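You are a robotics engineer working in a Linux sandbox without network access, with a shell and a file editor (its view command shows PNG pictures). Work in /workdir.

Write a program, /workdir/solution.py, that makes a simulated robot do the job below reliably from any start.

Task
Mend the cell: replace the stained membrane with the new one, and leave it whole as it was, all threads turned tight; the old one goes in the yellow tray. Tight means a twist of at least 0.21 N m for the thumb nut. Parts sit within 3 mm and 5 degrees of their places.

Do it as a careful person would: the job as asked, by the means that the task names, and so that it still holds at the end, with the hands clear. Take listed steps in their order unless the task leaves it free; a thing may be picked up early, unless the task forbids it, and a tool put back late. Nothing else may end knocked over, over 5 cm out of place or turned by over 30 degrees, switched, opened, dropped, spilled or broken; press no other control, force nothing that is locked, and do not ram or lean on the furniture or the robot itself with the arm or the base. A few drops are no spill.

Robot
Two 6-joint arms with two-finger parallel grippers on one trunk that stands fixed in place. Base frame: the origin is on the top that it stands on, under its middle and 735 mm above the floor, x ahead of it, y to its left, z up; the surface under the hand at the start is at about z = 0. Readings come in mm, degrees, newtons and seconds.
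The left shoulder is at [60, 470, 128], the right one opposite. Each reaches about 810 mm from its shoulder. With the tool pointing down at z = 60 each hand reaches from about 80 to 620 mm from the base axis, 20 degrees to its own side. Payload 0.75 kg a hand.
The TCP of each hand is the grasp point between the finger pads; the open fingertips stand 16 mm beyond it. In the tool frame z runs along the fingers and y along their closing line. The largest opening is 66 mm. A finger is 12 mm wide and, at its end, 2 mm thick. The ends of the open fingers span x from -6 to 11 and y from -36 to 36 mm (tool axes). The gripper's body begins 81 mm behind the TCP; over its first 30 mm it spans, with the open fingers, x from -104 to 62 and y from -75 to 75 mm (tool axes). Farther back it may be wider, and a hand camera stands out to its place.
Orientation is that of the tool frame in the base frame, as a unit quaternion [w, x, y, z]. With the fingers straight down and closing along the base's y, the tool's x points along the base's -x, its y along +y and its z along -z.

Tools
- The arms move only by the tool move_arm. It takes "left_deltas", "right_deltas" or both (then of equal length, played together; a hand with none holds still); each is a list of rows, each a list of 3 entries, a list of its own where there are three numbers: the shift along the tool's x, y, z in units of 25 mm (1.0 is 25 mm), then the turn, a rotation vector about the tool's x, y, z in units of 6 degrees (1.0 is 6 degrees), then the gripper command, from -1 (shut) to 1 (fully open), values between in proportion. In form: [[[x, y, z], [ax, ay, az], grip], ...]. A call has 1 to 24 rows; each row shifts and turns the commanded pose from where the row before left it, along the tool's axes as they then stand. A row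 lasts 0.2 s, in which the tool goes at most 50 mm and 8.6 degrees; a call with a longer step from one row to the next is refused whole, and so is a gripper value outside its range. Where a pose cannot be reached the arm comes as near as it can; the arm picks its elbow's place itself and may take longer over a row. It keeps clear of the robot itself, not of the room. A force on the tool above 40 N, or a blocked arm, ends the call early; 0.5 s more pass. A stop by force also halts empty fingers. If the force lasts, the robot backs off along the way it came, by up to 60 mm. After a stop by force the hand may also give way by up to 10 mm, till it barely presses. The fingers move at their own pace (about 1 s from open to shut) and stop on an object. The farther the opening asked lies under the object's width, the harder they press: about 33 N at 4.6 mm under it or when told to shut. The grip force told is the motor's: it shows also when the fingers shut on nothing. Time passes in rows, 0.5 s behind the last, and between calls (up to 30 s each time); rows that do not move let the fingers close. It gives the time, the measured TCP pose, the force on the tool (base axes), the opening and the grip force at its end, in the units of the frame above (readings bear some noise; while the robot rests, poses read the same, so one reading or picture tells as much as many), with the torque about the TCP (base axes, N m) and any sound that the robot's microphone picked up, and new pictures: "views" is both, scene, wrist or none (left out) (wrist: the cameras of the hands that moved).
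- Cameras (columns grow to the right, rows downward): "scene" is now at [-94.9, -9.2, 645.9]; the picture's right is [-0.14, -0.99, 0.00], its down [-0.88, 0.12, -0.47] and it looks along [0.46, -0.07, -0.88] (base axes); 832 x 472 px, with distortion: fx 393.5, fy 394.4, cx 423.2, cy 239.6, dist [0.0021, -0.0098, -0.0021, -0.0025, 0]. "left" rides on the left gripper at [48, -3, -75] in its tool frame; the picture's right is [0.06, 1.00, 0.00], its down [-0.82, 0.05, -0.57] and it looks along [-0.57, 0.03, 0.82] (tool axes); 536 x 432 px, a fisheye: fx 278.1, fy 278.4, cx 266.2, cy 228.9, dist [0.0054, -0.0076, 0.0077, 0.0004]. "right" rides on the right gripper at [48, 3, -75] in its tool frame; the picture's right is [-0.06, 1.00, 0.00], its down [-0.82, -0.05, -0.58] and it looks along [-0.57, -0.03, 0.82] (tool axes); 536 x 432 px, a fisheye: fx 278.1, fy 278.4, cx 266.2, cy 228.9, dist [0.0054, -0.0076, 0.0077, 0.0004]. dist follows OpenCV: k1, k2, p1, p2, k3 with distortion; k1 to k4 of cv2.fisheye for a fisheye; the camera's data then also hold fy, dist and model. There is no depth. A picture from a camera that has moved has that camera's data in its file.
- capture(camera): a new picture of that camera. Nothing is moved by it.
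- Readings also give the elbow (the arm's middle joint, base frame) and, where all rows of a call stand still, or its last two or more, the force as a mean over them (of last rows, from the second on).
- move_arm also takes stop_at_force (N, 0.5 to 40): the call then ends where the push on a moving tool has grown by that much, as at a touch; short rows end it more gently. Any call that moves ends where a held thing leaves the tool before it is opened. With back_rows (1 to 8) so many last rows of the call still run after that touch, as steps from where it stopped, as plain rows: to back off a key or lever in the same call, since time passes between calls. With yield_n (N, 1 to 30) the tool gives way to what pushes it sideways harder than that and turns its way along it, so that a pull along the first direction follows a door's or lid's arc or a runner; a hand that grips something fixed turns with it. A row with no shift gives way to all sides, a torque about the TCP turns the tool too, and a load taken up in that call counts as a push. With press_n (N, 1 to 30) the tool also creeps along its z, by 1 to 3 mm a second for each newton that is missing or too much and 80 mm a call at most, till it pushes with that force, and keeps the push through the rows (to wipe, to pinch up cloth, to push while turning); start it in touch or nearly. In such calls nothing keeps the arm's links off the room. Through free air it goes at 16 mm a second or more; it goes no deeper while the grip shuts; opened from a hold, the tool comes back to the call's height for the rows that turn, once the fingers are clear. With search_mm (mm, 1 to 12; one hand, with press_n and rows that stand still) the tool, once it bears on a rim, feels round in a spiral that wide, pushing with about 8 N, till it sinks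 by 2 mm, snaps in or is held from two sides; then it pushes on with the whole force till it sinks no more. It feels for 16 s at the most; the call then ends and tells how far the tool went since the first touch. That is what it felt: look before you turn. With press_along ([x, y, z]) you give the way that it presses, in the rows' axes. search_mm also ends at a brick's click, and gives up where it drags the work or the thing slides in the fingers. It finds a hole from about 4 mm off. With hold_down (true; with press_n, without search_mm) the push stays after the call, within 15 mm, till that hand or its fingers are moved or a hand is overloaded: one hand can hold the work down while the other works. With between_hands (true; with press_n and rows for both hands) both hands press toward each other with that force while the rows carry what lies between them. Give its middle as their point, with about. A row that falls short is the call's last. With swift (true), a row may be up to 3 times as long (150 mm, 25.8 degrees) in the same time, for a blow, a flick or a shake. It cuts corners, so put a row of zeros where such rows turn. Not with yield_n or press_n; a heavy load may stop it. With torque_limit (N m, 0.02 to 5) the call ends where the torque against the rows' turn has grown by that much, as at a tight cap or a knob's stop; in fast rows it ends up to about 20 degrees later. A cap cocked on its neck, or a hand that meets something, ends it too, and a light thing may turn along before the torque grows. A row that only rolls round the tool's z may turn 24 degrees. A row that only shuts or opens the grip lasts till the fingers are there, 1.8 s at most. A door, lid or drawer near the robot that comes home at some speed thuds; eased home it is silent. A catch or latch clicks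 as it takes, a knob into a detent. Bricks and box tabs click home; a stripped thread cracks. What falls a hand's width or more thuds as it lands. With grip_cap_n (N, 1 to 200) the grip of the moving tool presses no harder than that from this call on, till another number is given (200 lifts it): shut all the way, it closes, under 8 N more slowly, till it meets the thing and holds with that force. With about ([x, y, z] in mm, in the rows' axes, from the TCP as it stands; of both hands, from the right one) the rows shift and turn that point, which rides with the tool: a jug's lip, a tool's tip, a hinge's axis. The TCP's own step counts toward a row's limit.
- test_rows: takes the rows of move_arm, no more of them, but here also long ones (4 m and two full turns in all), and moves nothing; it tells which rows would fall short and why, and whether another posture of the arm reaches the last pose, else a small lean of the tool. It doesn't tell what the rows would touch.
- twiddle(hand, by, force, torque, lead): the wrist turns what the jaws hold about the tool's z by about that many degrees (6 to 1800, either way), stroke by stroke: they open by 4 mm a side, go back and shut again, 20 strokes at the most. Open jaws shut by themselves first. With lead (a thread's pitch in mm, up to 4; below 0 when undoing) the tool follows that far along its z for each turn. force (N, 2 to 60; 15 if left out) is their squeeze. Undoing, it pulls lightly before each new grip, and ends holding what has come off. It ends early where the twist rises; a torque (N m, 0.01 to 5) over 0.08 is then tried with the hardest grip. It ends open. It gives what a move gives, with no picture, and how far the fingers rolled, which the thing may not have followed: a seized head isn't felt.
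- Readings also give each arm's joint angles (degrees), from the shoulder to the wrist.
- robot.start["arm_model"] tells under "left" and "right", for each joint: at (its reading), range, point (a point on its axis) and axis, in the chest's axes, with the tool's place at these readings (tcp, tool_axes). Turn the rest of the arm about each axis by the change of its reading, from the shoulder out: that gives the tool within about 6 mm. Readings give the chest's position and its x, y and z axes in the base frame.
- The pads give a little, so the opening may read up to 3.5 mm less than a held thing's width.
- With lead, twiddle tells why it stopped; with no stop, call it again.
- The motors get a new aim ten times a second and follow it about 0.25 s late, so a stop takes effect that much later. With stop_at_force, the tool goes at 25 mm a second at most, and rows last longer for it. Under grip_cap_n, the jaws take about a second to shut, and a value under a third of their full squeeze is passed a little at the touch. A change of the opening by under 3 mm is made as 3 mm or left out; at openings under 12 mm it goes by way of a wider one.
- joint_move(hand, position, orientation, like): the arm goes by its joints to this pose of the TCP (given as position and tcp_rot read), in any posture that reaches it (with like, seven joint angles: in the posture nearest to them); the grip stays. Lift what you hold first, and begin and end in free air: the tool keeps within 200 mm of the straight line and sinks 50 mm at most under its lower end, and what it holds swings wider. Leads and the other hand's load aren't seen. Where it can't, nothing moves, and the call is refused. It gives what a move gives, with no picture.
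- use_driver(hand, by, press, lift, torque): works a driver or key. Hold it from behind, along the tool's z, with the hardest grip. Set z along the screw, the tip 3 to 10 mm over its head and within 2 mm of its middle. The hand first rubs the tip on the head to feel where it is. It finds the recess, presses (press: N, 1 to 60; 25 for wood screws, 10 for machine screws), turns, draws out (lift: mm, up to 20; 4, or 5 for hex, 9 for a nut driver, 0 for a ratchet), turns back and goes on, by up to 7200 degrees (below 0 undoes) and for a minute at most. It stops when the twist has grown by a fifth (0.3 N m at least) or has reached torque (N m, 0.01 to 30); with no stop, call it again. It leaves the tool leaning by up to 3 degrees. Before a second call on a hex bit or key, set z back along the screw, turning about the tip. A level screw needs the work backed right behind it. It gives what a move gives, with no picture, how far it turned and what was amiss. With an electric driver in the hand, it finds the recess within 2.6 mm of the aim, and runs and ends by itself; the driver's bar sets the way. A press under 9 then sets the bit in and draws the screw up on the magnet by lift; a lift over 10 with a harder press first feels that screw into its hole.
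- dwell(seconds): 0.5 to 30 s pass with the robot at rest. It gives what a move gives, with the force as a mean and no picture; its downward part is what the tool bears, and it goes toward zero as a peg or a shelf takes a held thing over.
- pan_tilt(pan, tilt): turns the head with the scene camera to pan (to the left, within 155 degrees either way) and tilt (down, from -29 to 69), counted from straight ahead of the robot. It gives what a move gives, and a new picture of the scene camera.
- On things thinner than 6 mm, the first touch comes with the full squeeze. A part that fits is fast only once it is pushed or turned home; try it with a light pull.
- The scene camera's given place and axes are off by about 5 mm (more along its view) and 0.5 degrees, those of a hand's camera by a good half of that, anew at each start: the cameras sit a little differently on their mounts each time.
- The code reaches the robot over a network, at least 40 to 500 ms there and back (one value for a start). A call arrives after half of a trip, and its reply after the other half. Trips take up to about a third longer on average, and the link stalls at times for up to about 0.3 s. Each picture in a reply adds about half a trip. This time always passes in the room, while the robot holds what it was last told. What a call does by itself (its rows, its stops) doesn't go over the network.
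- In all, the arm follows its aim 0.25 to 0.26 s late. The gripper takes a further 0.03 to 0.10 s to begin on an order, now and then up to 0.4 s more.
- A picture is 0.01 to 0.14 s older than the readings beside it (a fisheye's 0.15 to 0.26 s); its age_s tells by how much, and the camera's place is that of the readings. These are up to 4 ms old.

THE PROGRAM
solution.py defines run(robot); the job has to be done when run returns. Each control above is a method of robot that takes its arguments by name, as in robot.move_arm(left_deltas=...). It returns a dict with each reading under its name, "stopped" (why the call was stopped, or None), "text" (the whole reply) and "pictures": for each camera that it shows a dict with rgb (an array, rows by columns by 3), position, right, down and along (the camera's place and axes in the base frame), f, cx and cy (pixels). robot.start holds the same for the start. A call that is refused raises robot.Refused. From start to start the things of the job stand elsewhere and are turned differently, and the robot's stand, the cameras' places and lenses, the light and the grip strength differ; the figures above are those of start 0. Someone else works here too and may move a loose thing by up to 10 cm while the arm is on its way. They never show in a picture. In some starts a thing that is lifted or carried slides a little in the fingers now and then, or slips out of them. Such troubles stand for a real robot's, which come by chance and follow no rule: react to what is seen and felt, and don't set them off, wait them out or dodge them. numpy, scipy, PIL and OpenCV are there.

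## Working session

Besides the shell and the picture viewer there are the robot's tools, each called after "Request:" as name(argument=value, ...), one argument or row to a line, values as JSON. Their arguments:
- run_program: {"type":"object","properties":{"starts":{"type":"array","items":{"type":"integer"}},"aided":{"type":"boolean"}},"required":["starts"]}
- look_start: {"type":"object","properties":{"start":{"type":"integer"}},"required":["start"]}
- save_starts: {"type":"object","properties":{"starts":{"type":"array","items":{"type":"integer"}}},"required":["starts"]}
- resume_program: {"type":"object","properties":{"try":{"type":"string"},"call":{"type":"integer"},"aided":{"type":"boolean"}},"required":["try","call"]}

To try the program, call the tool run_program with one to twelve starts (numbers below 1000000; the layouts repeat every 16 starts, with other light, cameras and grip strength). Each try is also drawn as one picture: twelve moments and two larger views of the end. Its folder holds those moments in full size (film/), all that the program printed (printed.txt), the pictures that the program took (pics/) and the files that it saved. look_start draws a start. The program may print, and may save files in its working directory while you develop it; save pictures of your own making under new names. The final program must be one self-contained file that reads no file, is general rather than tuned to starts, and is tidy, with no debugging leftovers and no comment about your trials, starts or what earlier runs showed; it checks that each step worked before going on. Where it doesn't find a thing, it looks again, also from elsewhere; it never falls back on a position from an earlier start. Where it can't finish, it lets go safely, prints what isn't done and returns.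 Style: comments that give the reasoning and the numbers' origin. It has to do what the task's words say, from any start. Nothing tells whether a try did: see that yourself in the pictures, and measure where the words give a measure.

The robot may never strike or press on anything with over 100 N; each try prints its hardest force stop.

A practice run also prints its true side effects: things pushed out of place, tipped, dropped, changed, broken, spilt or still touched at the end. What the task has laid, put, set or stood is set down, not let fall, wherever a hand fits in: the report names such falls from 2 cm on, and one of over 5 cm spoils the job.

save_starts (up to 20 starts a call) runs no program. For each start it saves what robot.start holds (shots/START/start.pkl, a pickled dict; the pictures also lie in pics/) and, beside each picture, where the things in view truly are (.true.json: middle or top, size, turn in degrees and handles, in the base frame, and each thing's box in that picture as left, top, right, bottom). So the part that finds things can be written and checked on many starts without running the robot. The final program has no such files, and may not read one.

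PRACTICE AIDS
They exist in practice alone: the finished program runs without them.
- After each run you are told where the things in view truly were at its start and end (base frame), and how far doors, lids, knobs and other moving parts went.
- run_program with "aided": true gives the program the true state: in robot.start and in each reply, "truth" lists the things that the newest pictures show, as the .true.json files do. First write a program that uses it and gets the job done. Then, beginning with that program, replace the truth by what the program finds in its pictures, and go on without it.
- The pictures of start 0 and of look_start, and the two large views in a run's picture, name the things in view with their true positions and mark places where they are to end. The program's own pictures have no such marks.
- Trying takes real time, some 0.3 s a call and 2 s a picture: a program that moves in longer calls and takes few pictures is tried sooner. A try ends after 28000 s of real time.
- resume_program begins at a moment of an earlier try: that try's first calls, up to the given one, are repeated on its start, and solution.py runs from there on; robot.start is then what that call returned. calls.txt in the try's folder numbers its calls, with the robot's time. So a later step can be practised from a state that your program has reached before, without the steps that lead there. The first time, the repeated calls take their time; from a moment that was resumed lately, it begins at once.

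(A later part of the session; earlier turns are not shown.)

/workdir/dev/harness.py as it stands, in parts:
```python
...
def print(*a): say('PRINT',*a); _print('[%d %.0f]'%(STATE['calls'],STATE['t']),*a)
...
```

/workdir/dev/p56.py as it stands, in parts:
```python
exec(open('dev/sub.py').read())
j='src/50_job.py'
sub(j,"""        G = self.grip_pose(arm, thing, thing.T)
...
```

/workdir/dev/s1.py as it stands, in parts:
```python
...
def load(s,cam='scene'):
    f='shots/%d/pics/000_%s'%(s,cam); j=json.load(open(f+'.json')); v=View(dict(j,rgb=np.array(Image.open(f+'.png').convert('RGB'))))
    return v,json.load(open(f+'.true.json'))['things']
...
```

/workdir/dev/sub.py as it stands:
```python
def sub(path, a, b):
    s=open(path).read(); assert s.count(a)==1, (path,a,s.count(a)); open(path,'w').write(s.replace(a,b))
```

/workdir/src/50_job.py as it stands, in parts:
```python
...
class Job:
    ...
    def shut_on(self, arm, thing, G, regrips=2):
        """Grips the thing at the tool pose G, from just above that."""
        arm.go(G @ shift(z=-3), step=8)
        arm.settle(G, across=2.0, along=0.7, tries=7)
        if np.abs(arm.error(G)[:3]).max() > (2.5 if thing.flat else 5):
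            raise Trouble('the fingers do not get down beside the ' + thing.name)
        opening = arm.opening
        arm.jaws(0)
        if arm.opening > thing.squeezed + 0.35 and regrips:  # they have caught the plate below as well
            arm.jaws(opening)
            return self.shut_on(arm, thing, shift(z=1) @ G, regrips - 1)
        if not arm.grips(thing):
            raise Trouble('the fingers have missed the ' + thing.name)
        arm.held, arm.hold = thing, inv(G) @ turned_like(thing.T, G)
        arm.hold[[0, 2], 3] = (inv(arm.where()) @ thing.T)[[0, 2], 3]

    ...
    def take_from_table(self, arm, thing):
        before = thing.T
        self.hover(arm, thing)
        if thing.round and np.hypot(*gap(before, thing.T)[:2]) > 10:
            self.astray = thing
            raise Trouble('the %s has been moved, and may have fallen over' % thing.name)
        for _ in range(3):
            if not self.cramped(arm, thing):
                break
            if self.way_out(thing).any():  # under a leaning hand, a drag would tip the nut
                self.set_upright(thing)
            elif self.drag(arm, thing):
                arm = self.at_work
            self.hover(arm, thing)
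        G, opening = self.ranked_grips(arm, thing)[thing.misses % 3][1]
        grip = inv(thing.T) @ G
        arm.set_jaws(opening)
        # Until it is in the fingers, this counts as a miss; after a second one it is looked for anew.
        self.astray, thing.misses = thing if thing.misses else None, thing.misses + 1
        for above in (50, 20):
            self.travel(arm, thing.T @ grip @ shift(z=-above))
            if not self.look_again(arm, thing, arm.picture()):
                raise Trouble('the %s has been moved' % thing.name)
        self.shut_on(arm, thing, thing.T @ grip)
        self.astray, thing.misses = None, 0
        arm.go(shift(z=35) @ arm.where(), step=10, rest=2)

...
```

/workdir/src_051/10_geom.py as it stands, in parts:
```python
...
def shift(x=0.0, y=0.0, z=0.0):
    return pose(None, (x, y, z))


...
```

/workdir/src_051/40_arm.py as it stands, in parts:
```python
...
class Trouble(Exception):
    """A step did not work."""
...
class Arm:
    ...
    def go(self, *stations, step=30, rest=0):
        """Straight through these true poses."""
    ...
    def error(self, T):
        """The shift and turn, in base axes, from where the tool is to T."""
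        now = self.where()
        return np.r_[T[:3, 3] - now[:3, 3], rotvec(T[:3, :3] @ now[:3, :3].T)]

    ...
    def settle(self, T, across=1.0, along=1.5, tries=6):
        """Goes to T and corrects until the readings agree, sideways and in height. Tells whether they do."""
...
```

```bash
cd /workdir; sed -n 190,227p runs/053_start1085/log.txt | cut -c1-200; python3 - <<'E'
import pickle
L=pickle.load(open('runs/053_start1085/log.pkl','rb'))
print(type(L),len(L))
try:
    print(L[0] if isinstance(L,list) else list(L)[:5])
except Exception as e: print(e)
E
cat dev/harness.py | head -120
```

```text
[266 561]   look thing OK q 0.88 n 122 chi 2 [0.3 0.4 0.5] [-0.  -0.2  0.1] [122.2  47.1  16.5]
[266 561] STEP 6 take off the seal frame
[268 565]   look cell OK q 0.74 n 229 chi 3 [ 0.1 -0.3  0. ] [-0.1  0.1 -0.1] [311.8 -16.4   0. ]
[270 568]   look cell OK q 0.74 n 209 chi 6 [ 0.1 -0.7 -0. ] [-0.1 -0.  -0. ] [312.1 -16.4  -0. ]
[272 575]   settle True 2 err [ 0.1 -0.1  1.8] [ 0.3 -0.1 -0. ] trim [-1.2 -2.5  0.3] [ 0.6  0.5 -0.1]
[274 579]   settle True 1 err [ 0.2  0.9 -0.3] [-0.  -0.1  0. ] trim [-1.2 -2.5  0.3] [ 0.6  0.5 -0.1]
[275 580]   jaws 0 -> 48.9 33.0 at [311.1 -20.1  66.3] F [1.1 1.8 0.8] Mz -0.03
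[277 584]   measure seal frame OK q 0.79 m 0.00 [0.2 0.2 0.1] [-1.4 -0.4 -0.1] at [311.9 -15.3 112.7] true [311.0, -13.0] z112.0 yaw -90.0 tilt 0
[279 588]   measure seal frame OK q 0.77 m 0.00 [0.1 0.  0. ] [ 0.1 -0.  -0. ] at [210.9  70.8 113.8] true [209.0, 73.0] z114.0 yaw -90.0 tilt 0
[279 588]   spot feed spacer 0.63 (0.22) [121.5  45.5  15.5] yaw 90.1 z 16 true [121.0, 49.0] z16.0 yaw -90.0 tilt 0
[279 588]   look thing OK q 0.74 n 127 chi 1 [-0.  -0.  -0.4] [-0.2  0.1 -0.2] [121.5  45.5  15.7]
[280 595] PRINT Trouble while trying to take off the seal frame: LET GO seal frame [119.  44.].
[280 595] RECOVER after 
[281 597]   jaws 0 -> 0.0 23.4 at [118.8  39.1 128. ] F [ 1.4  8.5 -1. ] Mz 0.01
[285 606]   spot seal frame 0.74 (0.26) [167.7  58.7  12.6] yaw 90.4 z 20 true [168.0, 59.0] z0.0 yaw -90.0 tilt 28
[285 606]   lay seal frame [167.7  58.7  12.6] yaw 90 tilt 29 flat False 12.6 true [168.0, 59.0] z0.0 yaw -90.0 tilt 28
[287 622]   spot yellow tray 0.54 (0.28) [ 231.4 -246.5   -0.3] yaw 89.7 z 0 true [230.0, -250.0] z0.0 yaw -90.0 tilt 0
[290 630]   look thing OK q 0.85 n 132 chi 0 [-0.5  0.5  0.7] [-1.4 -0.1 -0.1] [167.7  58.2  13.4]
[290 630]   lay seal frame [167.7  58.2  13.4] yaw 90 tilt 27 flat False 13.4 true [168.0, 59.0] z0.0 yaw -90.0 tilt 28
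[290 630]   grips [(0, 3, 64), (0, 15, 64), (0, -9, 64)]
[290 630]   grips [(0, 3, 64), (0, 15, 64), (0, -9, 64)]
[292 633]   look thing OK q 0.89 n 122 chi 0 [-0.   0.1 -0. ] [ 0.6  0.  -0. ] [167.6  58.1  13.4]
[292 633]   lay seal frame [167.6  58.1  13.4] yaw 90 tilt 28 flat False 13.4 true [168.0, 59.0] z0.0 yaw -90.0 tilt 28
[294 635]   look thing OK q 0.89 n 122 chi 0 [0.2 0.  0.1] [0.3 0.1 0. ] [167.6  58.3  13.5]
[294 635]   lay seal frame [167.6  58.3  13.5] yaw 90 tilt 28 flat False 13.5 true [168.0, 59.0] z0.0 yaw -90.0 tilt 28
[294 635] PRINT leaning grip [168.  58.  13.] tilt 28
[301 656]   settle False 6 err [-2.2  0.4 -2.5] [ 0.1  0.1 -0.2] trim [-7.7  1.2 -8.6] [ 0.4  0.6 -0.6]
[302 657]   jaws 0 -> 48.9 33.2 at [176.   60.1  29. ] F [ 4.4 -4.3  7.8] Mz -0.03
[304 660]   measure seal frame OK q 0.86 m 0.00 [-0.3 -0.1 -0.8] [-0.8 -0.2  0.1] at [162.7  59.2  39.6] true [163.0, 60.0] z26.0 yaw -90.0 tilt 27
[306 663]   measure seal frame OK q 0.73 m 0.00 [ 0.1 -0.  -0. ] [ 0.4  0.2 -0. ] at [204.7  24.6 106.3] true [203.0, 26.0] z104.0 yaw -91.0 tilt 1
[306 663]   spot feed spacer 0.83 (0.27) [117.1  48.5  17.4] yaw 89.0 z 16 true [116.0, 50.0] z16.0 yaw -91.0 tilt 0
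[306 663]   look thing OK q 0.89 n 124 chi 2 [0.  0.4 0.6] [ 0.1 -0.  -0.1] [116.7  48.5  16.5]
[308 672]   measure seal frame OK q 0.83 m 0.00 [-0.1  0.1 -0.1] [-0.3 -0.1 -0. ] at [108.8  50.9  46.8] true [108.0, 52.0] z45.0 yaw -92.0 tilt 1
[312 683]   settle False 3 err [ 0.5 -0.5  4.3] [-0.3 -0.2  0.2] trim [-7.7  1.2 -8.6] [ 0.4  0.6 -0.6]
[313 686]   lower 1 [-3.2  1.1  0.9] [-0.1  0.6 -0.3] F [ 0.9 -1.2 11.6]
[315 689]   jaws 60 -> 59.7 0.0 at [111.8  47.1  40.7] F [0.6 3.  6.2] Mz 0.2
[317 691]   look thing OK q 0.86 n 122 chi 2 [0.2 0.2 0.5] [ 0.1 -0.3 -0.2] [115.3  45.5  23.4]
[317 691] STEP 7 lay the stained membrane in the tray
<class 'list'> 126
{'tag': 'cell', 'call': 9, 'ok': True, 'side': 'left', 'pic': {'position': array([287.2,  67.7, 264.8]), 'right': array([0.9967, 0.0805, 0.0025]), 'down': array([ 0.0647, -0.8175,  0.5724]), 'along': array([ 0.0481, -0.5703, -0.82  ]), 'f': 278.1, 'cx': 266.2, 'cy': 228.9, 'fy': 278.4, 'dist': array([ 0.0054, -0.0076,  0.0077,  0.0004]), 'model': 'fisheye', 'age_s': 0.207}, 'C': array([[ 7.26359233e-02, -9.94139826e-01, -8.00636502e-02,
         3.30437043e+01],
       [-7.92412192e-01, -1.06271191e-01,  6.00657524e-01,
        -9.11337689e+01],
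       [-6.05646019e-01,  1.98140861e-02, -7.95487494e-01,
         2.66699148e+02],
       [ 0.00000000e+00,  0.00000000e+00,  0.00000000e+00,
         1.00000000e+00]]), 'C0': array([[ 6.37809771e-02, -9.97960675e-01,  2.57655901e-03,
        -4.62524790e+00],
       [-8.20435276e-01, -5.09648394e-02,  5.69463478e-01,
        -7.91649366e+01],
       [-5.68170842e-01, -3.84348391e-02, -8.22012596e-01,
         2.68275965e+02],
       [ 0.00000000e+00,  0.00000000e+00,  0.00000000e+00,
         1.00000000e+00]]), 'cov': array([[ 1.87739062e+02,  1.50220621e+00, -3.70870035e+01,
        -8.84127748e-03, -3.70639343e-01, -5.32936281e-03],
       [ 1.50220621e+00,  1.87194949e+02, -1.10802664e+01,
         3.76998400e-01,  1.02879302e-02, -5.08018905e-02],
       [-3.70870035e+01, -1.10802664e+01,  5.00064154e+01,
        -4.18851397e-02,  1.52139222e-01,  5.51996595e-03],
       [-8.84127748e-03,  3.76998400e-01, -4.18851397e-02,
         1.70355859e-03,  2.10855093e-04,  3.06144633e-04],
       [-3.70639343e-01,  1.02879302e-02,  1.52139222e-01,
         2.10855093e-04,  1.37404160e-03,  1.51291903e-04],
       [-5.32936281e-03, -5.08018905e-02,  5.51996595e-03,
         3.06144633e-04,  1.51291903e-04,  2.15059651e-03]]), 'quality': np.float64(0.7640223752026659), 'P': array([[ 7.9500000e+01, -3.1136364e+01,  2.8299999e+01],
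       [ 7.9500000e+01, -2.4909090e+01,  2.8299999e+01],
       [ 7.9500000e+01, -1.8681818e+01,  2.8299999e+01],
       [ 7.9500000e+01, -1.2454545e+01,  2.8299999e+01],
       [ 7.9500000e+01, -6.2272725e+00,  2.8299999e+01],
       [ 7.9500000e+01,  0.0000000e+00,  2.8299999e+01],
       [ 7.9500000e+01,  6.2272725e+00,  2.8299999e+01],
       [ 7.9500000e+01,  1.2454545e+01,  2.8299999e+01],
       [ 7.9500000e+01,  1.8681818e+01,  2.8299999e+01],
       [ 7.9500000e+01,  2.4909090e+01,  2.8299999e+01],
       [ 7.9500000e+01,  3.1136364e+01,  2.8299999e+01],
       [ 7.6442307e+01,  3.4250000e+01,  2.8299999e+01],
       [ 7.0326920e+01,  3.4250000e+01,  2.8299999e+01],
       [ 6.4211540e+01,  3.4250000e+01,  2.8299999e+01],
       [ 5.8096153e+01,  3.4250000e+01,  2.8299999e+01],
       [ 5.1980770e+01,  3.4250000e+01,  2.8299999e+01],
       [ 4.5865383e+01,  3.4250000e+01,  2.8299999e+01],
       [ 3.9750000e+01,  3.4250000e+01,  2.8299999e+01],
       [ 3.3634617e+01,  3.4250000e+01,  2.8299999e+01],
       [ 2.7519230e+01,  3.4250000e+01,  2.8299999e+01],
       [ 2.1403847e+01,  3.4250000e+01,  2.8299999e+01],
       [ 1.5288462e+01,  3.4250000e+01,  2.8299999e+01],
       [ 9.1730766e+00,  3.4250000e+01,  2.8299999e+01],
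       [ 3.0576923e+00,  3.4250000e+01,  2.8299999e+01],
       [-3.0576923e+00,  3.4250000e+01,  2.8299999e+01],
       [-9.1730766e+00,  3.4250000e+01,  2.8299999e+01],
       [-1.5288462e+01,  3.4250000e+01,  2.8299999e+01],
       [-2.1403847e+01,  3.4250000e+01,  2.8299999e+01],
       [-2.7519230e+01,  3.4250000e+01,  2.8299999e+01],
       [-3.3634617e+01,  3.4250000e+01,  2.8299999e+01],
       [-3.9750000e+01,  3.4250000e+01,  2.8299999e+01],
       [-4.5865383e+01,  3.4250000e+01,  2.8299999e+01],
       [-5.1980770e+01,  3.4250000e+01,  2.8299999e+01],
       [-5.8096153e+01,  3.4250000e+01,  2.8299999e+01],
       [-6.4211540e+01,  3.4250000e+01,  2.8299999e+01],
       [-7.0326920e+01,  3.4250000e+01,  2.8299999e+01],
       [-7.6442307e+01,  3.4250000e+01,  2.8299999e+01],
       [-7.9500000e+01,  3.1136364e+01,  2.8299999e+01],
       [ 6.4211540e+01, -3.4250000e+01,  2.8299999e+01],
       [ 7.0326920e+01, -3.4250000e+01,  2.8299999e+01],
       [ 7.6442307e+01, -3.4250000e+01,  2.8299999e+01],
       [ 1.0250000e+02, -7.6666665e+00,  5.5000000e+00],
       [ 1.0250000e+02,  0.0000000e+00,  5.5000000e+00],
       [ 1.0250000e+02,  7.6666665e+00,  5.5000000e+00],
       [ 9.9485291e+01,  1.1500000e+01,  5.5000000e+00],
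       [ 9.3455879e+01,  1.1500000e+01,  5.5000000e+00],
       [ 8.7426468e+01,  1.1500000e+01,  5.5000000e+00],
       [ 8.1397057e+01,  1.1500000e+01,  5.5000000e+00],
       [ 8.1397057e+01, -1.1500000e+01,  5.5000000e+00],
       [ 8.7426468e+01, -1.1500000e+01,  5.5000000e+00],
       [ 9.3455879e+01, -1.1500000e+01,  5.5000000e+00],
       [ 9.9485291e+01, -1.1500000e+01,  5.5000000e+00],
       [ 6.6000000e+01, -2.1000000e+01,  4.8000000e+01],
       [ 6.6000000e+01, -1.5000000e+01,  4.8000000e+01],
       [ 6.6000000e+01, -9.0000000e+00,  4.8000000e+01],
       [ 6.6000000e+01, -3.0000000e+00,  4.8000000e+01],
       [ 6.6000000e+01,  3.0000000e+00,  4.8000000e+01],
       [ 6.6000000e+01,  9.0000000e+00,  4.8000000e+01],
       [ 6.6000000e+01,  1.5000000e+01,  4.8000000e+01],
       [ 6.6000000e+01,  2.1000000e+01,  4.8000000e+01],
       [ 6.6000000e+01, -2.1875000e+01,  5.4000000e+01],
       [ 6.6000000e+01, -1.5625000e+01,  5.4000000e+01],
       [ 6.6000000e+01, -9.3750000e+00,  5.4000000e+01],
       [ 6.6000000e+01, -3.1250000e+00,  5.4000000e+01],
       [ 6.6000000e+01,  3.1250000e+00,  5.4000000e+01],
       [ 6.6000000e+01,  9.3750000e+00,  5.4000000e+01],
       [ 6.6000000e+01,  1.5625000e+01,  5.4000000e+01],
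       [ 6.6000000e+01,  2.1875000e+01,  5.4000000e+01],
       [ 6.6000000e+01, -2.2750000e+01,  6.1000000e+01],
       [ 6.6000000e+01, -1.6250000e+01,  6.1000000e+01],
       [ 6.6000000e+01, -9.7500000e+00,  6.1000000e+01],
       [ 6.6000000e+01, -3.2500000e+00,  6.1000000e+01],
       [ 6.6000000e+01,  3.2500000e+00,  6.1000000e+01],
       [ 6.6000000e+01,  9.7500000e+00,  6.1000000e+01],
       [ 6.6000000e+01,  1.6250000e+01,  6.1000000e+01],
       [ 6.6000000e+01,  2.2750000e+01,  6.1000000e+01],
       [ 6.6000000e+01, -2.4000000e+01,  7.7000000e+01],
       [ 6.6000000e+01, -1.8000000e+01,  7.7000000e+01],
       [ 6.6000000e+01, -1.2000000e+01,  7.7000000e+01],
       [ 6.6000000e+01, -6.0000000e+00,  7.7000000e+01],
       [ 6.6000000e+01,  0.0000000e+00,  7.7000000e+01],
       [ 6.6000000e+01,  6.0000000e+00,  7.7000000e+01],
       [ 6.6000000e+01,  1.2000000e+01,  7.7000000e+01],
       [ 6.6000000e+01,  1.8000000e+01,  7.7000000e+01],
       [ 6.6000000e+01,  2.4000000e+01,  7.7000000e+01],
       [ 6.6000000e+01, -2.4888889e+01,  8.5000000e+01],
       [ 6.6000000e+01, -1.8666666e+01,  8.5000000e+01],
       [ 6.6000000e+01, -1.2444445e+01,  8.5000000e+01],
       [ 6.6000000e+01, -6.2222223e+00,  8.5000000e+01],
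       [ 6.6000000e+01,  0.0000000e+00,  8.5000000e+01],
       [ 6.6000000e+01,  6.2222223e+00,  8.5000000e+01],
       [ 6.6000000e+01,  1.2444445e+01,  8.5000000e+01],
       [ 6.6000000e+01,  1.8666666e+01,  8.5000000e+01],
       [ 6.6000000e+01,  2.4888889e+01,  8.5000000e+01],
       [ 6.3000000e+01,  2.8000000e+01,  8.5000000e+01],
       [ 5.7000000e+01,  2.8000000e+01,  8.5000000e+01],
       [ 5.1000000e+01,  2.8000000e+01,  8.5000000e+01],
       [ 4.5000000e+01,  2.8000000e+01,  8.5000000e+01],
       [ 3.9000000e+01,  2.8000000e+01,  8.5000000e+01],
       [ 3.3000000e+01,  2.8000000e+01,  8.5000000e+01],
       [ 2.7000000e+01,  2.8000000e+01,  8.5000000e+01],
       [ 2.1000000e+01,  2.8000000e+01,  8.5000000e+01],
       [ 1.5000000e+01,  2.8000000e+01,  8.5000000e+01],
       [ 9.0000000e+00,  2.8000000e+01,  8.5000000e+01],
       [ 3.0000000e+00,  2.8000000e+01,  8.5000000e+01],
       [-3.0000000e+00,  2.8000000e+01,  8.5000000e+01],
       [-9.0000000e+00,  2.8000000e+01,  8.5000000e+01],
       [-1.5000000e+01,  2.8000000e+01,  8.5000000e+01],
       [-2.1000000e+01,  2.8000000e+01,  8.5000000e+01],
       [-2.7000000e+01,  2.8000000e+01,  8.5000000e+01],
       [-3.3000000e+01,  2.8000000e+01,  8.5000000e+01],
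       [-3.9000000e+01,  2.8000000e+01,  8.5000000e+01],
       [-4.5000000e+01,  2.8000000e+01,  8.5000000e+01],
       [-5.1000000e+01,  2.8000000e+01,  8.5000000e+01],
       [-5.7000000e+01,  2.8000000e+01,  8.5000000e+01],
       [-6.3000000e+01,  2.8000000e+01,  8.5000000e+01],
       [-6.6000000e+01,  2.4888889e+01,  8.5000000e+01],
       [-6.6000000e+01,  1.8666666e+01,  8.5000000e+01],
       [-6.6000000e+01, -1.8666666e+01,  8.5000000e+01],
       [-6.6000000e+01, -2.4888889e+01,  8.5000000e+01],
       [-6.3000000e+01, -2.8000000e+01,  8.5000000e+01],
       [-5.7000000e+01, -2.8000000e+01,  8.5000000e+01],
       [-5.1000000e+01, -2.8000000e+01,  8.5000000e+01],
       [-4.5000000e+01, -2.8000000e+01,  8.5000000e+01],
       [-3.9000000e+01, -2.8000000e+01,  8.5000000e+01],
       [-3.3000000e+01, -2.8000000e+01,  8.5000000e+01],
       [-2.7000000e+01, -2.8000000e+01,  8.5000000e+01],
       [-2.1000000e+01, -2.8000000e+01,  8.5000000e+01],
       [-1.5000000e+01, -2.8000000e+01,  8.5000000e+01],
       [-9.0000000e+00, -2.8000000e+01,  8.5000000e+01],
       [-3.0000000e+00, -2.8000000e+01,  8.5000000e+01],
       [ 3.0000000e+00, -2.8000000e+01,  8.5000000e+01],
       [ 9.0000000e+00, -2.8000000e+01,  8.5000000e+01],
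       [ 1.5000000e+01, -2.8000000e+01,  8.5000000e+01],
       [ 2.1000000e+01, -2.8000000e+01,  8.5000000e+01],
       [ 2.7000000e+01, -2.8000000e+01,  8.5000000e+01],
       [ 3.3000000e+01, -2.8000000e+01,  8.5000000e+01],
       [ 3.9000000e+01, -2.8000000e+01,  8.5000000e+01],
       [ 4.5000000e+01, -2.8000000e+01,  8.5000000e+01],
       [ 5.1000000e+01, -2.8000000e+01,  8.5000000e+01],
       [ 5.7000000e+01, -2.8000000e+01,  8.5000000e+01],
       [ 6.3000000e+01, -2.8000000e+01,  8.5000000e+01],
       [-4.7400002e+01,  0.0000000e+00,  1.0200000e+02],
       [-4.8016285e+01,  2.3000000e+00,  1.0200000e+02],
       [-4.9700001e+01,  3.9837170e+00,  1.0200000e+02],
       [-5.2000000e+01,  4.5999999e+00,  1.0200000e+02],
       [-5.4299999e+01,  3.9837170e+00,  1.0200000e+02],
       [-5.5983715e+01,  2.3000000e+00,  1.0200000e+02],
       [-5.6599998e+01,  5.6333753e-16,  1.0200000e+02],
       [-5.5983715e+01, -2.3000000e+00,  1.0200000e+02],
       [-5.4299999e+01, -3.9837170e+00,  1.0200000e+02],
       [-5.2000000e+01, -4.5999999e+00,  1.0200000e+02],
       [-4.9700001e+01, -3.9837170e+00,  1.0200000e+02],
       [-4.8016285e+01, -2.3000000e+00,  1.0200000e+02],
       [-3.7799999e+01,  0.0000000e+00,  1.0150000e+02],
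       [-3.8283852e+01,  3.6752305e+00,  1.0150000e+02],
       [-3.9702438e+01,  7.0999999e+00,  1.0150000e+02],
       [-4.1959084e+01,  1.0040916e+01,  1.0150000e+02],
       [-4.4900002e+01,  1.2297561e+01,  1.0150000e+02],
       [-4.8324768e+01,  1.3716146e+01,  1.0150000e+02],
       [-5.2000000e+01,  1.4200000e+01,  1.0150000e+02],
       [-5.5675232e+01,  1.3716146e+01,  1.0150000e+02],
       [-5.9099998e+01,  1.2297561e+01,  1.0150000e+02],
       [-6.2040916e+01,  1.0040916e+01,  1.0150000e+02],
       [-6.4297562e+01,  7.0999999e+00,  1.0150000e+02],
       [-6.5716148e+01,  3.6752305e+00,  1.0150000e+02],
       [-6.6199997e+01,  1.7389985e-15,  1.0150000e+02],
       [-6.5716148e+01, -3.6752305e+00,  1.0150000e+02],
       [-6.4297562e+01, -7.0999999e+00,  1.0150000e+02],
       [-6.2040916e+01, -1.0040916e+01,  1.0150000e+02],
       [-5.9099998e+01, -1.2297561e+01,  1.0150000e+02],
       [-5.5675232e+01, -1.3716146e+01,  1.0150000e+02],
       [-5.2000000e+01, -1.4200000e+01,  1.0150000e+02],
       [-4.8324768e+01, -1.3716146e+01,  1.0150000e+02],
       [-4.4900002e+01, -1.2297561e+01,  1.0150000e+02],
       [-4.1959084e+01, -1.0040916e+01,  1.0150000e+02],
       [-3.9702438e+01, -7.0999999e+00,  1.0150000e+02],
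       [-3.8283852e+01, -3.6752305e+00,  1.0150000e+02],
       [-3.7799999e+01,  0.0000000e+00,  9.2000000e+01],
       [-3.8283852e+01,  3.6752305e+00,  9.2000000e+01],
       [-3.9702438e+01,  7.0999999e+00,  9.2000000e+01],
       [-4.1959084e+01,  1.0040916e+01,  9.2000000e+01],
       [-4.4900002e+01,  1.2297561e+01,  9.2000000e+01],
       [-4.8324768e+01,  1.3716146e+01,  9.2000000e+01],
       [-5.2000000e+01,  1.4200000e+01,  9.2000000e+01],
       [-4.8324768e+01, -1.3716146e+01,  9.2000000e+01],
       [-4.4900002e+01, -1.2297561e+01,  9.2000000e+01],
       [-4.1959084e+01, -1.0040916e+01,  9.2000000e+01],
       [-3.9702438e+01, -7.0999999e+00,  9.2000000e+01],
       [-3.8283852e+01, -3.6752305e+00,  9.2000000e+01],
       [ 5.6599998e+01,  0.0000000e+00,  1.0200000e+02],
       [ 5.5983715e+01,  2.3000000e+00,  1.0200000e+02],
       [ 5.4299999e+01,  3.9837170e+00,  1.0200000e+02],
       [ 5.2000000e+01,  4.5999999e+00,  1.0200000e+02],
       [ 4.9700001e+01,  3.9837170e+00,  1.0200000e+02],
       [ 4.8016285e+01,  2.3000000e+00,  1.0200000e+02],
       [ 4.7400002e+01,  5.6333753e-16,  1.0200000e+02],
       [ 4.8016285e+01, -2.3000000e+00,  1.0200000e+02],
       [ 4.9700001e+01, -3.9837170e+00,  1.0200000e+02],
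       [ 5.2000000e+01, -4.5999999e+00,  1.0200000e+02],
       [ 5.4299999e+01, -3.9837170e+00,  1.0200000e+02],
       [ 5.5983715e+01, -2.3000000e+00,  1.0200000e+02],
       [ 6.6199997e+01,  0.0000000e+00,  1.0150000e+02],
       [ 6.5716148e+01,  3.6752305e+00,  1.0150000e+02],
       [ 6.4297562e+01,  7.0999999e+00,  1.0150000e+02],
       [ 6.2040916e+01,  1.0040916e+01,  1.0150000e+02],
       [ 5.9099998e+01,  1.2297561e+01,  1.0150000e+02],
       [ 5.5675232e+01,  1.3716146e+01,  1.0150000e+02],
       [ 5.2000000e+01,  1.4200000e+01,  1.0150000e+02],
       [ 4.8324768e+01,  1.3716146e+01,  1.0150000e+02],
       [ 4.4900002e+01,  1.2297561e+01,  1.0150000e+02],
       [ 4.1959084e+01,  1.0040916e+01,  1.0150000e+02],
       [ 3.9702438e+01,  7.0999999e+00,  1.0150000e+02],
       [ 3.8283852e+01,  3.6752305e+00,  1.0150000e+02],
       [ 3.7799999e+01,  1.7389985e-15,  1.0150000e+02],
       [ 3.8283852e+01, -3.6752305e+00,  1.0150000e+02],
       [ 3.9702438e+01, -7.0999999e+00,  1.0150000e+02],
       [ 4.1959084e+01, -1.0040916e+01,  1.0150000e+02],
       [ 4.4900002e+01, -1.2297561e+01,  1.0150000e+02],
       [ 4.8324768e+01, -1.3716146e+01,  1.0150000e+02],
       [ 5.2000000e+01, -1.4200000e+01,  1.0150000e+02],
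       [ 5.5675232e+01, -1.3716146e+01,  1.0150000e+02],
       [ 5.9099998e+01, -1.2297561e+01,  1.0150000e+02],
       [ 6.2040916e+01, -1.0040916e+01,  1.0150000e+02],
       [ 6.4297562e+01, -7.0999999e+00,  1.0150000e+02],
       [ 6.5716148e+01, -3.6752305e+00,  1.0150000e+02],
       [ 6.6199997e+01,  0.0000000e+00,  9.2000000e+01],
       [ 6.5716148e+01,  3.6752305e+00,  9.2000000e+01],
       [ 6.4297562e+01,  7.0999999e+00,  9.2000000e+01],
       [ 6.2040916e+01,  1.0040916e+01,  9.2000000e+01],
       [ 5.9099998e+01,  1.2297561e+01,  9.2000000e+01],
       [ 5.5675232e+01,  1.3716146e+01,  9.2000000e+01],
       [ 5.2000000e+01,  1.4200000e+01,  9.2000000e+01],
       [ 6.2040916e+01, -1.0040916e+01,  9.2000000e+01],
       [ 6.4297562e+01, -7.0999999e+00,  9.2000000e+01],
       [ 6.5716148e+01, -3.6752305e+00,  9.2000000e+01],
       [-4.8768513e+01, -1.3827417e+01,  9.4000000e+01],
       [-4.8768513e+01, -1.3827417e+01,  9.8000000e+01],
       [-5.2375626e+01,  1.4195031e+01,  9.4000000e+01],
       [-5.2375626e+01,  1.4195031e+01,  9.8000000e+01],
       [ 6.2610004e+01, -9.4375744e+00,  9.4000000e+01],
       [ 6.2610004e+01, -9.4375744e+00,  9.8000000e+01],
       [ 5.0541271e+01,  1.4124876e+01,  9.4000000e+01],
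       [ 5.0541271e+01,  1.4124876e+01,  9.8000000e+01]], dtype=float32), 'q': array([ 1.09719058,  0.55079772,  0.89819009, -0.00548746,  1.69728131,
       -0.45570422]), 'where': array([[-2.58289547e-02,  9.96858517e-01, -7.48740290e-02,
         2.82145580e+02],
       [ 9.98844916e-01,  2.26993268e-02, -4.23524955e-02,
         1.84635457e+01],
       [-4.05198581e-02, -7.58814669e-02, -9.96293203e-01,
         1.93471043e+02],
       [ 0.00000000e+00,  0.00000000e+00,  0.00000000e+00,
         1.00000000e+00]]), 'camera': array([[ 6.11390875e-02, -8.17103554e-01, -5.73239735e-01,
         4.74258625e+01],
       [ 9.98128335e-01,  5.08307965e-02,  3.40008377e-02,
        -9.31284546e-01],
       [ 1.35602702e-03, -5.74245602e-01,  8.18681959e-01,
        -7.62376941e+01],
       [ 0.00000000e+00,  0.00000000e+00,  0.00000000e+00,
         1.00000000e+00]]), 'mount': array([[ 6.11414376e-02, -8.17349226e-01, -5.72889141e-01,
         4.73865832e+01],
       [ 9.98128903e-01,  5.04394939e-02,  3.45622798e-02,
        -9.94162995e-01],
       [ 6.46785693e-04, -5.73930397e-01,  8.18903829e-01,
        -7.62573300e+01],
       [ 0.00000000e+00,  0.00000000e+00,  0.00000000e+00,
         1.00000000e+00]]), 'opening': 66.0, 'hold': None, 'truth': [{'name': 'new membrane', 'centre': [295.0, 264.0, 21.0], 'size': [132.0, 48.0, 6.0], 'yaw': -80.0, 'tilt': 0, 'foot_top_z': [18.0, 24.0]}, {'name': 'seal frame', 'centre': [310.0, -15.0, 51.0], 'size': [132.0, 50.0, 6.0], 'yaw': -90.0, 'tilt': 0, 'foot_top_z': [48.0, 54.0]}, {'name': 'feed spacer', 'centre': [310.0, -15.0, 57.0], 'size': [132.0, 52.0, 7.0], 'yaw': -90.0, 'tilt': 0, 'foot_top_z': [54.0, 61.0]}, {'name': 'cover block', 'centre': [310.0, -15.0, 69.0], 'size': [132.0, 54.0, 16.0], 'yaw': -90.0, 'tilt': 0, 'foot_top_z':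 [61.0, 77.0]}, {'name': 'clamp plate', 'centre': [310.0, -15.0, 81.0], 'size': [132.0, 56.0, 8.0], 'yaw': -90.0, 'tilt': 0, 'foot_top_z': [77.0, 85.0]}, {'name': 'thumb nut', 'centre': [310.0, 37.0, 93.0], 'size': [28.0, 28.0, 17.0], 'yaw': -90.0, 'tilt': 0, 'foot_top_z': [85.0, 102.0]}, {'name': 'thumb nut', 'centre': [310.0, -67.0, 93.0], 'size': [28.0, 28.0, 17.0], 'yaw': -90.0, 'tilt': 0, 'foot_top_z': [85.0, 102.0]}, {'name': 'stained membrane', 'centre': [310.0, -15.0, 45.0], 'size': [132.0, 48.0, 6.0], 'yaw': -90.0, 'tilt': 0, 'foot_top_z': [42.0, 48.0]}, {'name': 'yellow tray inside', 'top': [230.0, -250.0, 4.0], 'size': [176.0, 96.0], 'yaw': -90.0}, {'name': 'tray', 'centre': [230.0, -250.0, 14.0], 'size': [190.0, 110.0, 28.0], 'yaw': -90.0, 'tilt': 0, 'foot_top_z': [0.0, 28.0]}, {'name': 'membrane rest', 'centre': [295.0, 264.0, 9.0], 'size': [110.0, 70.0, 18.0], 'yaw': -80.0, 'tilt': 0, 'foot_top_z': [0.0, 18.0]}]}
# ======== development harness (not part of the final program)
import os, traceback, time as _time
LOG=[]; STATE=dict(calls=0,t=0.,truth={},n=0)
class Proxy:
    def __init__(s,robot): s.r=robot; s.start=robot.start; s.Refused=robot.Refused
    def __getattr__(s,name):
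        f=getattr(s.r,name)
        def call(**k):
            STATE['calls']+=1
            r=f(**k); STATE['t']=r.get('time_s',STATE['t'])
            if r.get('truth'): STATE['truth']=r['truth']
            if r.get('pictures'): STATE['pic']=list(r['pictures'].values())[0]
            if r.get('stopped'): say('STOPPED',r['stopped'])
            for l in r.get('text','').split('\n'):
                if 'sound' in l.lower() or 'heard' in l.lower() or 'short' in l.lower(): say('TEXT',l[:200])
            return r
        return call
LINES=[]; _print=print
def say(*a): LINES.append(' '.join(['[%d %.0f]'%(STATE['calls'],STATE['t'])]+[str(x) for x in a]))
def print(*a): say('PRINT',*a); _print('[%d %.0f]'%(STATE['calls'],STATE['t']),*a)
def d6(d): return '%s %s'%(np.round(d[:3],1),np.round(np.degrees(d[3:]),1))
def truth_of(name,near):
    c=[t for t in STATE['truth'] if t['name'] in name and 'centre' in t]
    if not c: return ''
    t=min(c,key=lambda t:np.linalg.norm(np.array(t['centre'][:2])-near[:2,3])); return 'true %s z%s yaw %s tilt %s'%(t['centre'][:2],t['foot_top_z'][0],t['yaw'],t['tilt'])
_fit=fit
def fit(view,shape,C0,cov,start=None):
    f=_fit(view,shape,C0,cov,start); STATE['fit']=(f,C0,cov,shape,view); return f
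def keep(tag,arm,ok,**k):
    f,C0,cov,shape,view=STATE['fit']
    LOG.append(dict(tag=tag,call=STATE['calls'],ok=ok,side=arm.side,pic={a:b for a,b in STATE['pic'].items() if a!='rgb'},C=f.C,C0=C0,cov=cov,quality=f.quality,P=shape.visible(f.C)[0].astype(np.float32),
        q=arm.q,where=arm.where(),camera=arm.camera(),mount=arm.mount,opening=arm.opening,hold=arm.hold,truth=[t for t in STATE['truth'] if any(w in t['name'] for w in('membrane','nut','frame','feed','block','clamp','tray'))],**k))
def patch(cls,name):
    def deco(g):
        f=getattr(cls,name); setattr(cls,name,lambda s,*a,**k:g(f,s,*a,**k))
    return deco
@patch(Arm,'read')
def _(f,s,reply):
    f(s,reply); s.reply=reply; s.force=np.array(reply[s.side+'_ft_force'])
@patch(Arm,'look')
def _(f,s,view,shape,T,*a,**k):
    r=f(s,view,shape,T,*a,**k); ft,C0,cov,_,_=STATE['fit']; d=gap(C0,ft.C)
    say('  look','cell' if callable(T) else 'thing','OK' if r is not None else 'FAIL','q %.2f n %d chi %.0f'%(ft.quality,ft.count,d@np.linalg.solve(cov,d)),d6(d),'' if r is None else r[:3,3].round(1))
    keep('cell' if callable(T) else 'thing',s,r is not None); return r
@patch(Arm,'settle')
def _(f,s,T,*a,**k):
    c=STATE['calls']; r=f(s,T,*a,**k); say('  settle',r,STATE['calls']-c,'err',d6(s.error(T)),'trim',d6(s.trim)); return r
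@patch(Arm,'find_mount')
def _(f,s):
    r=f(s); say('  mount',r,'%.2f'%STATE['fit'][0].quality,s.mount[:3,3].round(1)); return r
@patch(Arm,'jaws')
def _(f,s,o):
    r=f(s,o); say('  jaws',o,'->',s.opening,s.reply[s.side+'_finger_force'],'at',s.where()[:3,3].round(1),'F',s.force,'Mz',s.moment[2]); return r
@patch(Arm,'roll')
def _(f,s,d,*a,**k):
    r=f(s,d,*a,**k); say('  roll %.0f -> %.1f'%(d,s.roll_at()),'at',s.where()[:3,3].round(1),'F',s.force,'Mz',s.moment[2],'open',s.opening); return r
@patch(Job,'measure')
def _(f,s,arm,*a,**k):
    H=arm.hold; ok=False
    try: r=f(s,arm,*a,**k); ok=True; return r
    finally:
        ft=STATE['fit'][0]; say('  measure',arm.held.name,'OK' if ok else 'FAIL','q %.2f m %.2f'%(ft.quality,arm.held.match(STATE['fit'][4],ft.C)),d6(gap(H,arm.hold)),'at',arm.held_pose()[:3,3].round(1),truth_of(arm.held.name,arm.held_pose())); keep('held',arm,ok,name=arm.held.name)
_spot=spot
def spot(view,camera,thing,*a,**k):
    r=_spot(view,camera,thing,*a,**k); far=[x[0] for x in r if np.linalg.norm(x[1][:2,3]-r[0][1][:2,3])>25]
    say('  spot',thing.name,'%.2f (%.2f)'%(r[0][0],max(far,default=0)),r[0][1][:3,3].round(1),'yaw %.1f z %g'%(yaw_of(r[0][1]),r[0][2]),truth_of(thing.name,r[0][1])); return r
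@patch(Job,'lower')
def _(f,s,arm,T):
    c=STATE['calls']
    try: return f(s,arm,T)
    finally: say('  lower',STATE['calls']-c,d6(gap(T,arm.held_pose())),'F',arm.force)
@patch(Arm,'play')
def _(f,s,poses,**k):
    r=f(s,poses,**k)
    if STATE.get('verbose') is not None and s.held is not None: say('    play',len(poses),'held',d6(gap(STATE['verbose'],s.where()@s.hold)),'F',s.force,'M',s.moment)
    return r
@patch(Job,'shake_down')
def _(f,s,arm,cell,z,n):
    STATE['verbose']=cell
    try: r=f(s,arm,cell,z,n); say('  shake',z,None if r is None else gap(cell,r)[:2]); return r
    finally: STATE['verbose']=None
@patch(Job,'room')
def _(f,s,*a):
    r=f(s,*a); say('  room',a[0],r[:2,3],round(yaw_of(r))); return r
def checkpoint(job,k):
    r=job.robot; job.robot=None; rep=[a.reply for a in job.arms]
    for a in job.arms: a.robot=None; a.reply=None
    def plain(o,seen):
        if isinstance(o,(Thing,Arm,_Job,Calibration,Chain,Shape,Table)):
            if id(o) not in seen: seen[id(o)]=None; seen[id(o)]=(type(o).__name__,{n:plain(v,seen) for n,v in o.__dict__.items() if n!='troubles'})
            return ('REF',id(o))
        if isinstance(o,(list,tuple)): return type(o)(plain(v,seen) for v in o)
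        if isinstance(o,dict): return {n:plain(v,seen) for n,v in o.items()}
        return o
    seen={}; root=plain(job,seen)
    pickle.dump((root,seen,k,STATE['calls']),open('ck_%s.pkl'%k,'wb'))
    job.robot=r
    for a,x in zip(job.arms,rep): a.robot=r; a.reply=x
def restore(path,robot):
    root,seen,k,calls=pickle.load(open(path,'rb')); objs={i:object.__new__(globals()[v[0]]) for i,v in seen.items()}
    def build(o):
        if isinstance(o,tuple) and len(o)==2 and isinstance(o[0],str) and o[0]=='REF': return objs[o[1]]
        if isinstance(o,(list,tuple)): return type(o)(build(v) for v in o)
        if isinstance(o,dict): return {n:build(v) for n,v in o.items()}
        return o
    for i,v in seen.items(): objs[i].__dict__.update(build(v[1]))
    job=build(root); job.robot=robot; job.troubles=(Trouble,robot.Refused)
    for a in job.arms: a.robot=robot
    STATE['calls']=calls; return job,k
@patch(Job,'recover')
def _(f,s):
    say('RECOVER after',STATE.get('last_tb','')); return f(s)
_run,_Job=run,Job
def run(robot):
    global Job
    robot=Proxy(robot)
    try:
        resume=RESUME and robot.start.get('time_s',1)>0
        if resume:
            job,first=restore('/workdir/runs/'+RESUME,robot)
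```

```bash
cd /workdir; cp -r src src_053; python3 - <<'E'
import sys; sys.path.insert(0,'dev')
from sub import sub
p='src/50_job.py'
sub(p,'''        """Grips the thing at the tool pose G, from just above that."""
        arm.go(G @ shift(z=-3), step=8)
        arm.settle(G, across=2.0, along=0.7, tries=7)
        if np.abs''','''        """Grips the thing at the tool pose G, from just above that."""
        arm.go(G @ shift(z=-3), step=8)
        trim = arm.trim
        if not arm.settle(G, across=2.0, along=0.7, tries=7):
            arm.trim = trim  # the fingers may bear on something, which says nothing about the sag
        if np.abs''')
sub(p,'''                raise Trouble('the %s has been moved' % thing.name)
        self.shut_on(arm, thing, thing.T @ grip)''','''                raise Trouble('the %s has been moved' % thing.name)
        if np.hypot(*arm.error(thing.T @ grip @ shift(z=-above))[:2]) > 3:  # a finger would land on top of it
            arm.settle(thing.T @ grip @ shift(z=-above), across=2, along=3, tries=2)
        self.shut_on(arm, thing, thing.T @ grip)''')
E
tail -32 runs/053_start1077/log.txt | cut -c1-170; ls runs/053_start1077/pics | tail -30 | tr '\n' ' '; grep -n "LET GO feed" runs/053_start1077/log.txt
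```

```text
[493 1300]   spot feed spacer 0.20 (0.15) [285.  -33.1  19.9] yaw 88.7 z 20 true [250.0, -13.0] z54.0 yaw -90.0 tilt 90
[496 1311]   spot feed spacer 0.12 (0.06) [260.  -16.5  55.1] yaw 90.1 z 65 true [250.0, -13.0] z54.0 yaw -90.0 tilt 90
[498 1321]   spot feed spacer 0.28 (0.20) [195.3 -15.4  -8.5] yaw 147.9 z 0 true [250.0, -13.0] z54.0 yaw -90.0 tilt 90
[500 1330]   spot feed spacer 0.15 (0.11) [278.4  48.1  34.4] yaw 80.2 z 40 true [250.0, -13.0] z54.0 yaw -90.0 tilt 90
[500 1330] PRINT Trouble while trying to put on the feed spacer: the feed spacer is not to be found.
[500 1330] RECOVER after 
[501 1339]   jaws 66 -> 65.7 0.1 at [223.8 -81.6 146.7] F [ 1.8  3.3 -0.7] Mz 0.01
[504 1342]   spot feed spacer 0.13 (0.05) [260.1 -15.4  49.1] yaw 90.2 z 40 true [250.0, -13.0] z54.0 yaw -90.0 tilt 90
[506 1352]   spot feed spacer 0.15 (0.12) [179.6  -6.  -44.6] yaw 147.2 z 0 true [250.0, -13.0] z54.0 yaw -90.0 tilt 90
[508 1361]   spot feed spacer 0.14 (0.13) [ 254.7 -126.5  107.3] yaw 86.2 z 90 true [250.0, -13.0] z54.0 yaw -90.0 tilt 90
[510 1373]   spot feed spacer 0.16 (0.15) [298.2 -40.3   0.1] yaw 89.8 z 0 true [250.0, -13.0] z54.0 yaw -90.0 tilt 90
[511 1380]   spot feed spacer 0.18 (0.15) [283.6 -24.8  19.7] yaw 87.8 z 20 true [250.0, -13.0] z54.0 yaw -90.0 tilt 90
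[512 1387]   spot feed spacer 0.19 (0.14) [285.  -33.3  19.9] yaw 88.7 z 20 true [250.0, -13.0] z54.0 yaw -90.0 tilt 90
[515 1398]   spot feed spacer 0.12 (0.10) [259.8 -17.8  52.2] yaw 90.1 z 40 true [250.0, -13.0] z54.0 yaw -90.0 tilt 90
[517 1407]   spot feed spacer 0.21 (0.14) [190.4 -13.1 -19.6] yaw 148.3 z 0 true [250.0, -13.0] z54.0 yaw -90.0 tilt 90
[519 1416]   spot feed spacer 0.15 (0.12) [279.3  49.7  33.2] yaw 80.0 z 40 true [250.0, -13.0] z54.0 yaw -90.0 tilt 90
[519 1416] PRINT Trouble while trying to put on the feed spacer: the feed spacer is not to be found.
[519 1416] RECOVER after 
[520 1425]   jaws 66 -> 65.7 0.1 at [223.5 -83.5 146.4] F [ 1.6  2.9 -0.2] Mz 0.02
[523 1428]   spot feed spacer 0.13 (0.04) [260.1 -14.3  46.3] yaw 90.3 z 40 true [250.0, -13.0] z54.0 yaw -90.0 tilt 90
[525 1437]   spot feed spacer 0.27 (0.26) [214.6  79.9  44.7] yaw 115.7 z 40 true [250.0, -13.0] z54.0 yaw -90.0 tilt 90
[527 1447]   spot feed spacer 0.15 (0.12) [278.6  28.7  -5.8] yaw 103.3 z 0 true [250.0, -13.0] z54.0 yaw -90.0 tilt 90
[529 1459]   spot feed spacer 0.16 (0.15) [298.6 -40.6   0. ] yaw 90.4 z 0 true [250.0, -13.0] z54.0 yaw -90.0 tilt 90
[530 1468]   spot feed spacer 0.17 (0.16) [283.5 -24.3  19.8] yaw 88.0 z 20 true [250.0, -13.0] z54.0 yaw -90.0 tilt 90
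[531 1477]   spot feed spacer 0.21 (0.16) [285.  -33.2  19.9] yaw 88.7 z 20 true [250.0, -13.0] z54.0 yaw -90.0 tilt 90
[534 1490]   spot feed spacer 0.12 (0.11) [222.3  52.7 -12.6] yaw 78.4 z 0 true [250.0, -13.0] z54.0 yaw -90.0 tilt 90
[536 1500]   spot feed spacer 0.27 (0.12) [194.  -16.  -17.1] yaw 147.9 z 0 true [250.0, -13.0] z54.0 yaw -90.0 tilt 90
[538 1510]   spot feed spacer 0.15 (0.13) [270.8   2.7  74.3] yaw 80.8 z 65 true [250.0, -13.0] z54.0 yaw -90.0 tilt 90
[538 1510] PRINT Trouble while trying to put on the feed spacer: the feed spacer is not to be found.
[539 1519]   jaws 66 -> 65.7 0.0 at [222.2 -83.6 147.3] F [ 1.2  4.  -1.5] Mz 0.04
[541 1522]   jaws 66 -> 65.7 0.1 at [221.1 -83.7 147.2] F [0.9 1.9 0.3] Mz -0.05
[543 1526] PRINT Not done: put on the feed spacer; put on the cover block; put on the clamp plate; screw on the first thumb nut; screw on the second thumb nut; tighten th
564_scene.json 564_scene.png 565_scene.json 565_scene.png 567_right.json 567_right.png 569_right.json 569_right.png 571_right.json 571_right.png 575_right.json 575_right.png 577_right.json 577_right.png 579_right.json 579_right.png 581_scene.json 581_scene.png 582_scene.json 582_scene.png 583_scene.json 583_scene.png 584_scene.json 584_scene.png 586_right.json 586_right.png 588_right.json 588_right.png 590_right.json 590_right.png 279:[400 874] PRINT Trouble while trying to put on the feed spacer: LET GO feed spacer [257. -13.].
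```

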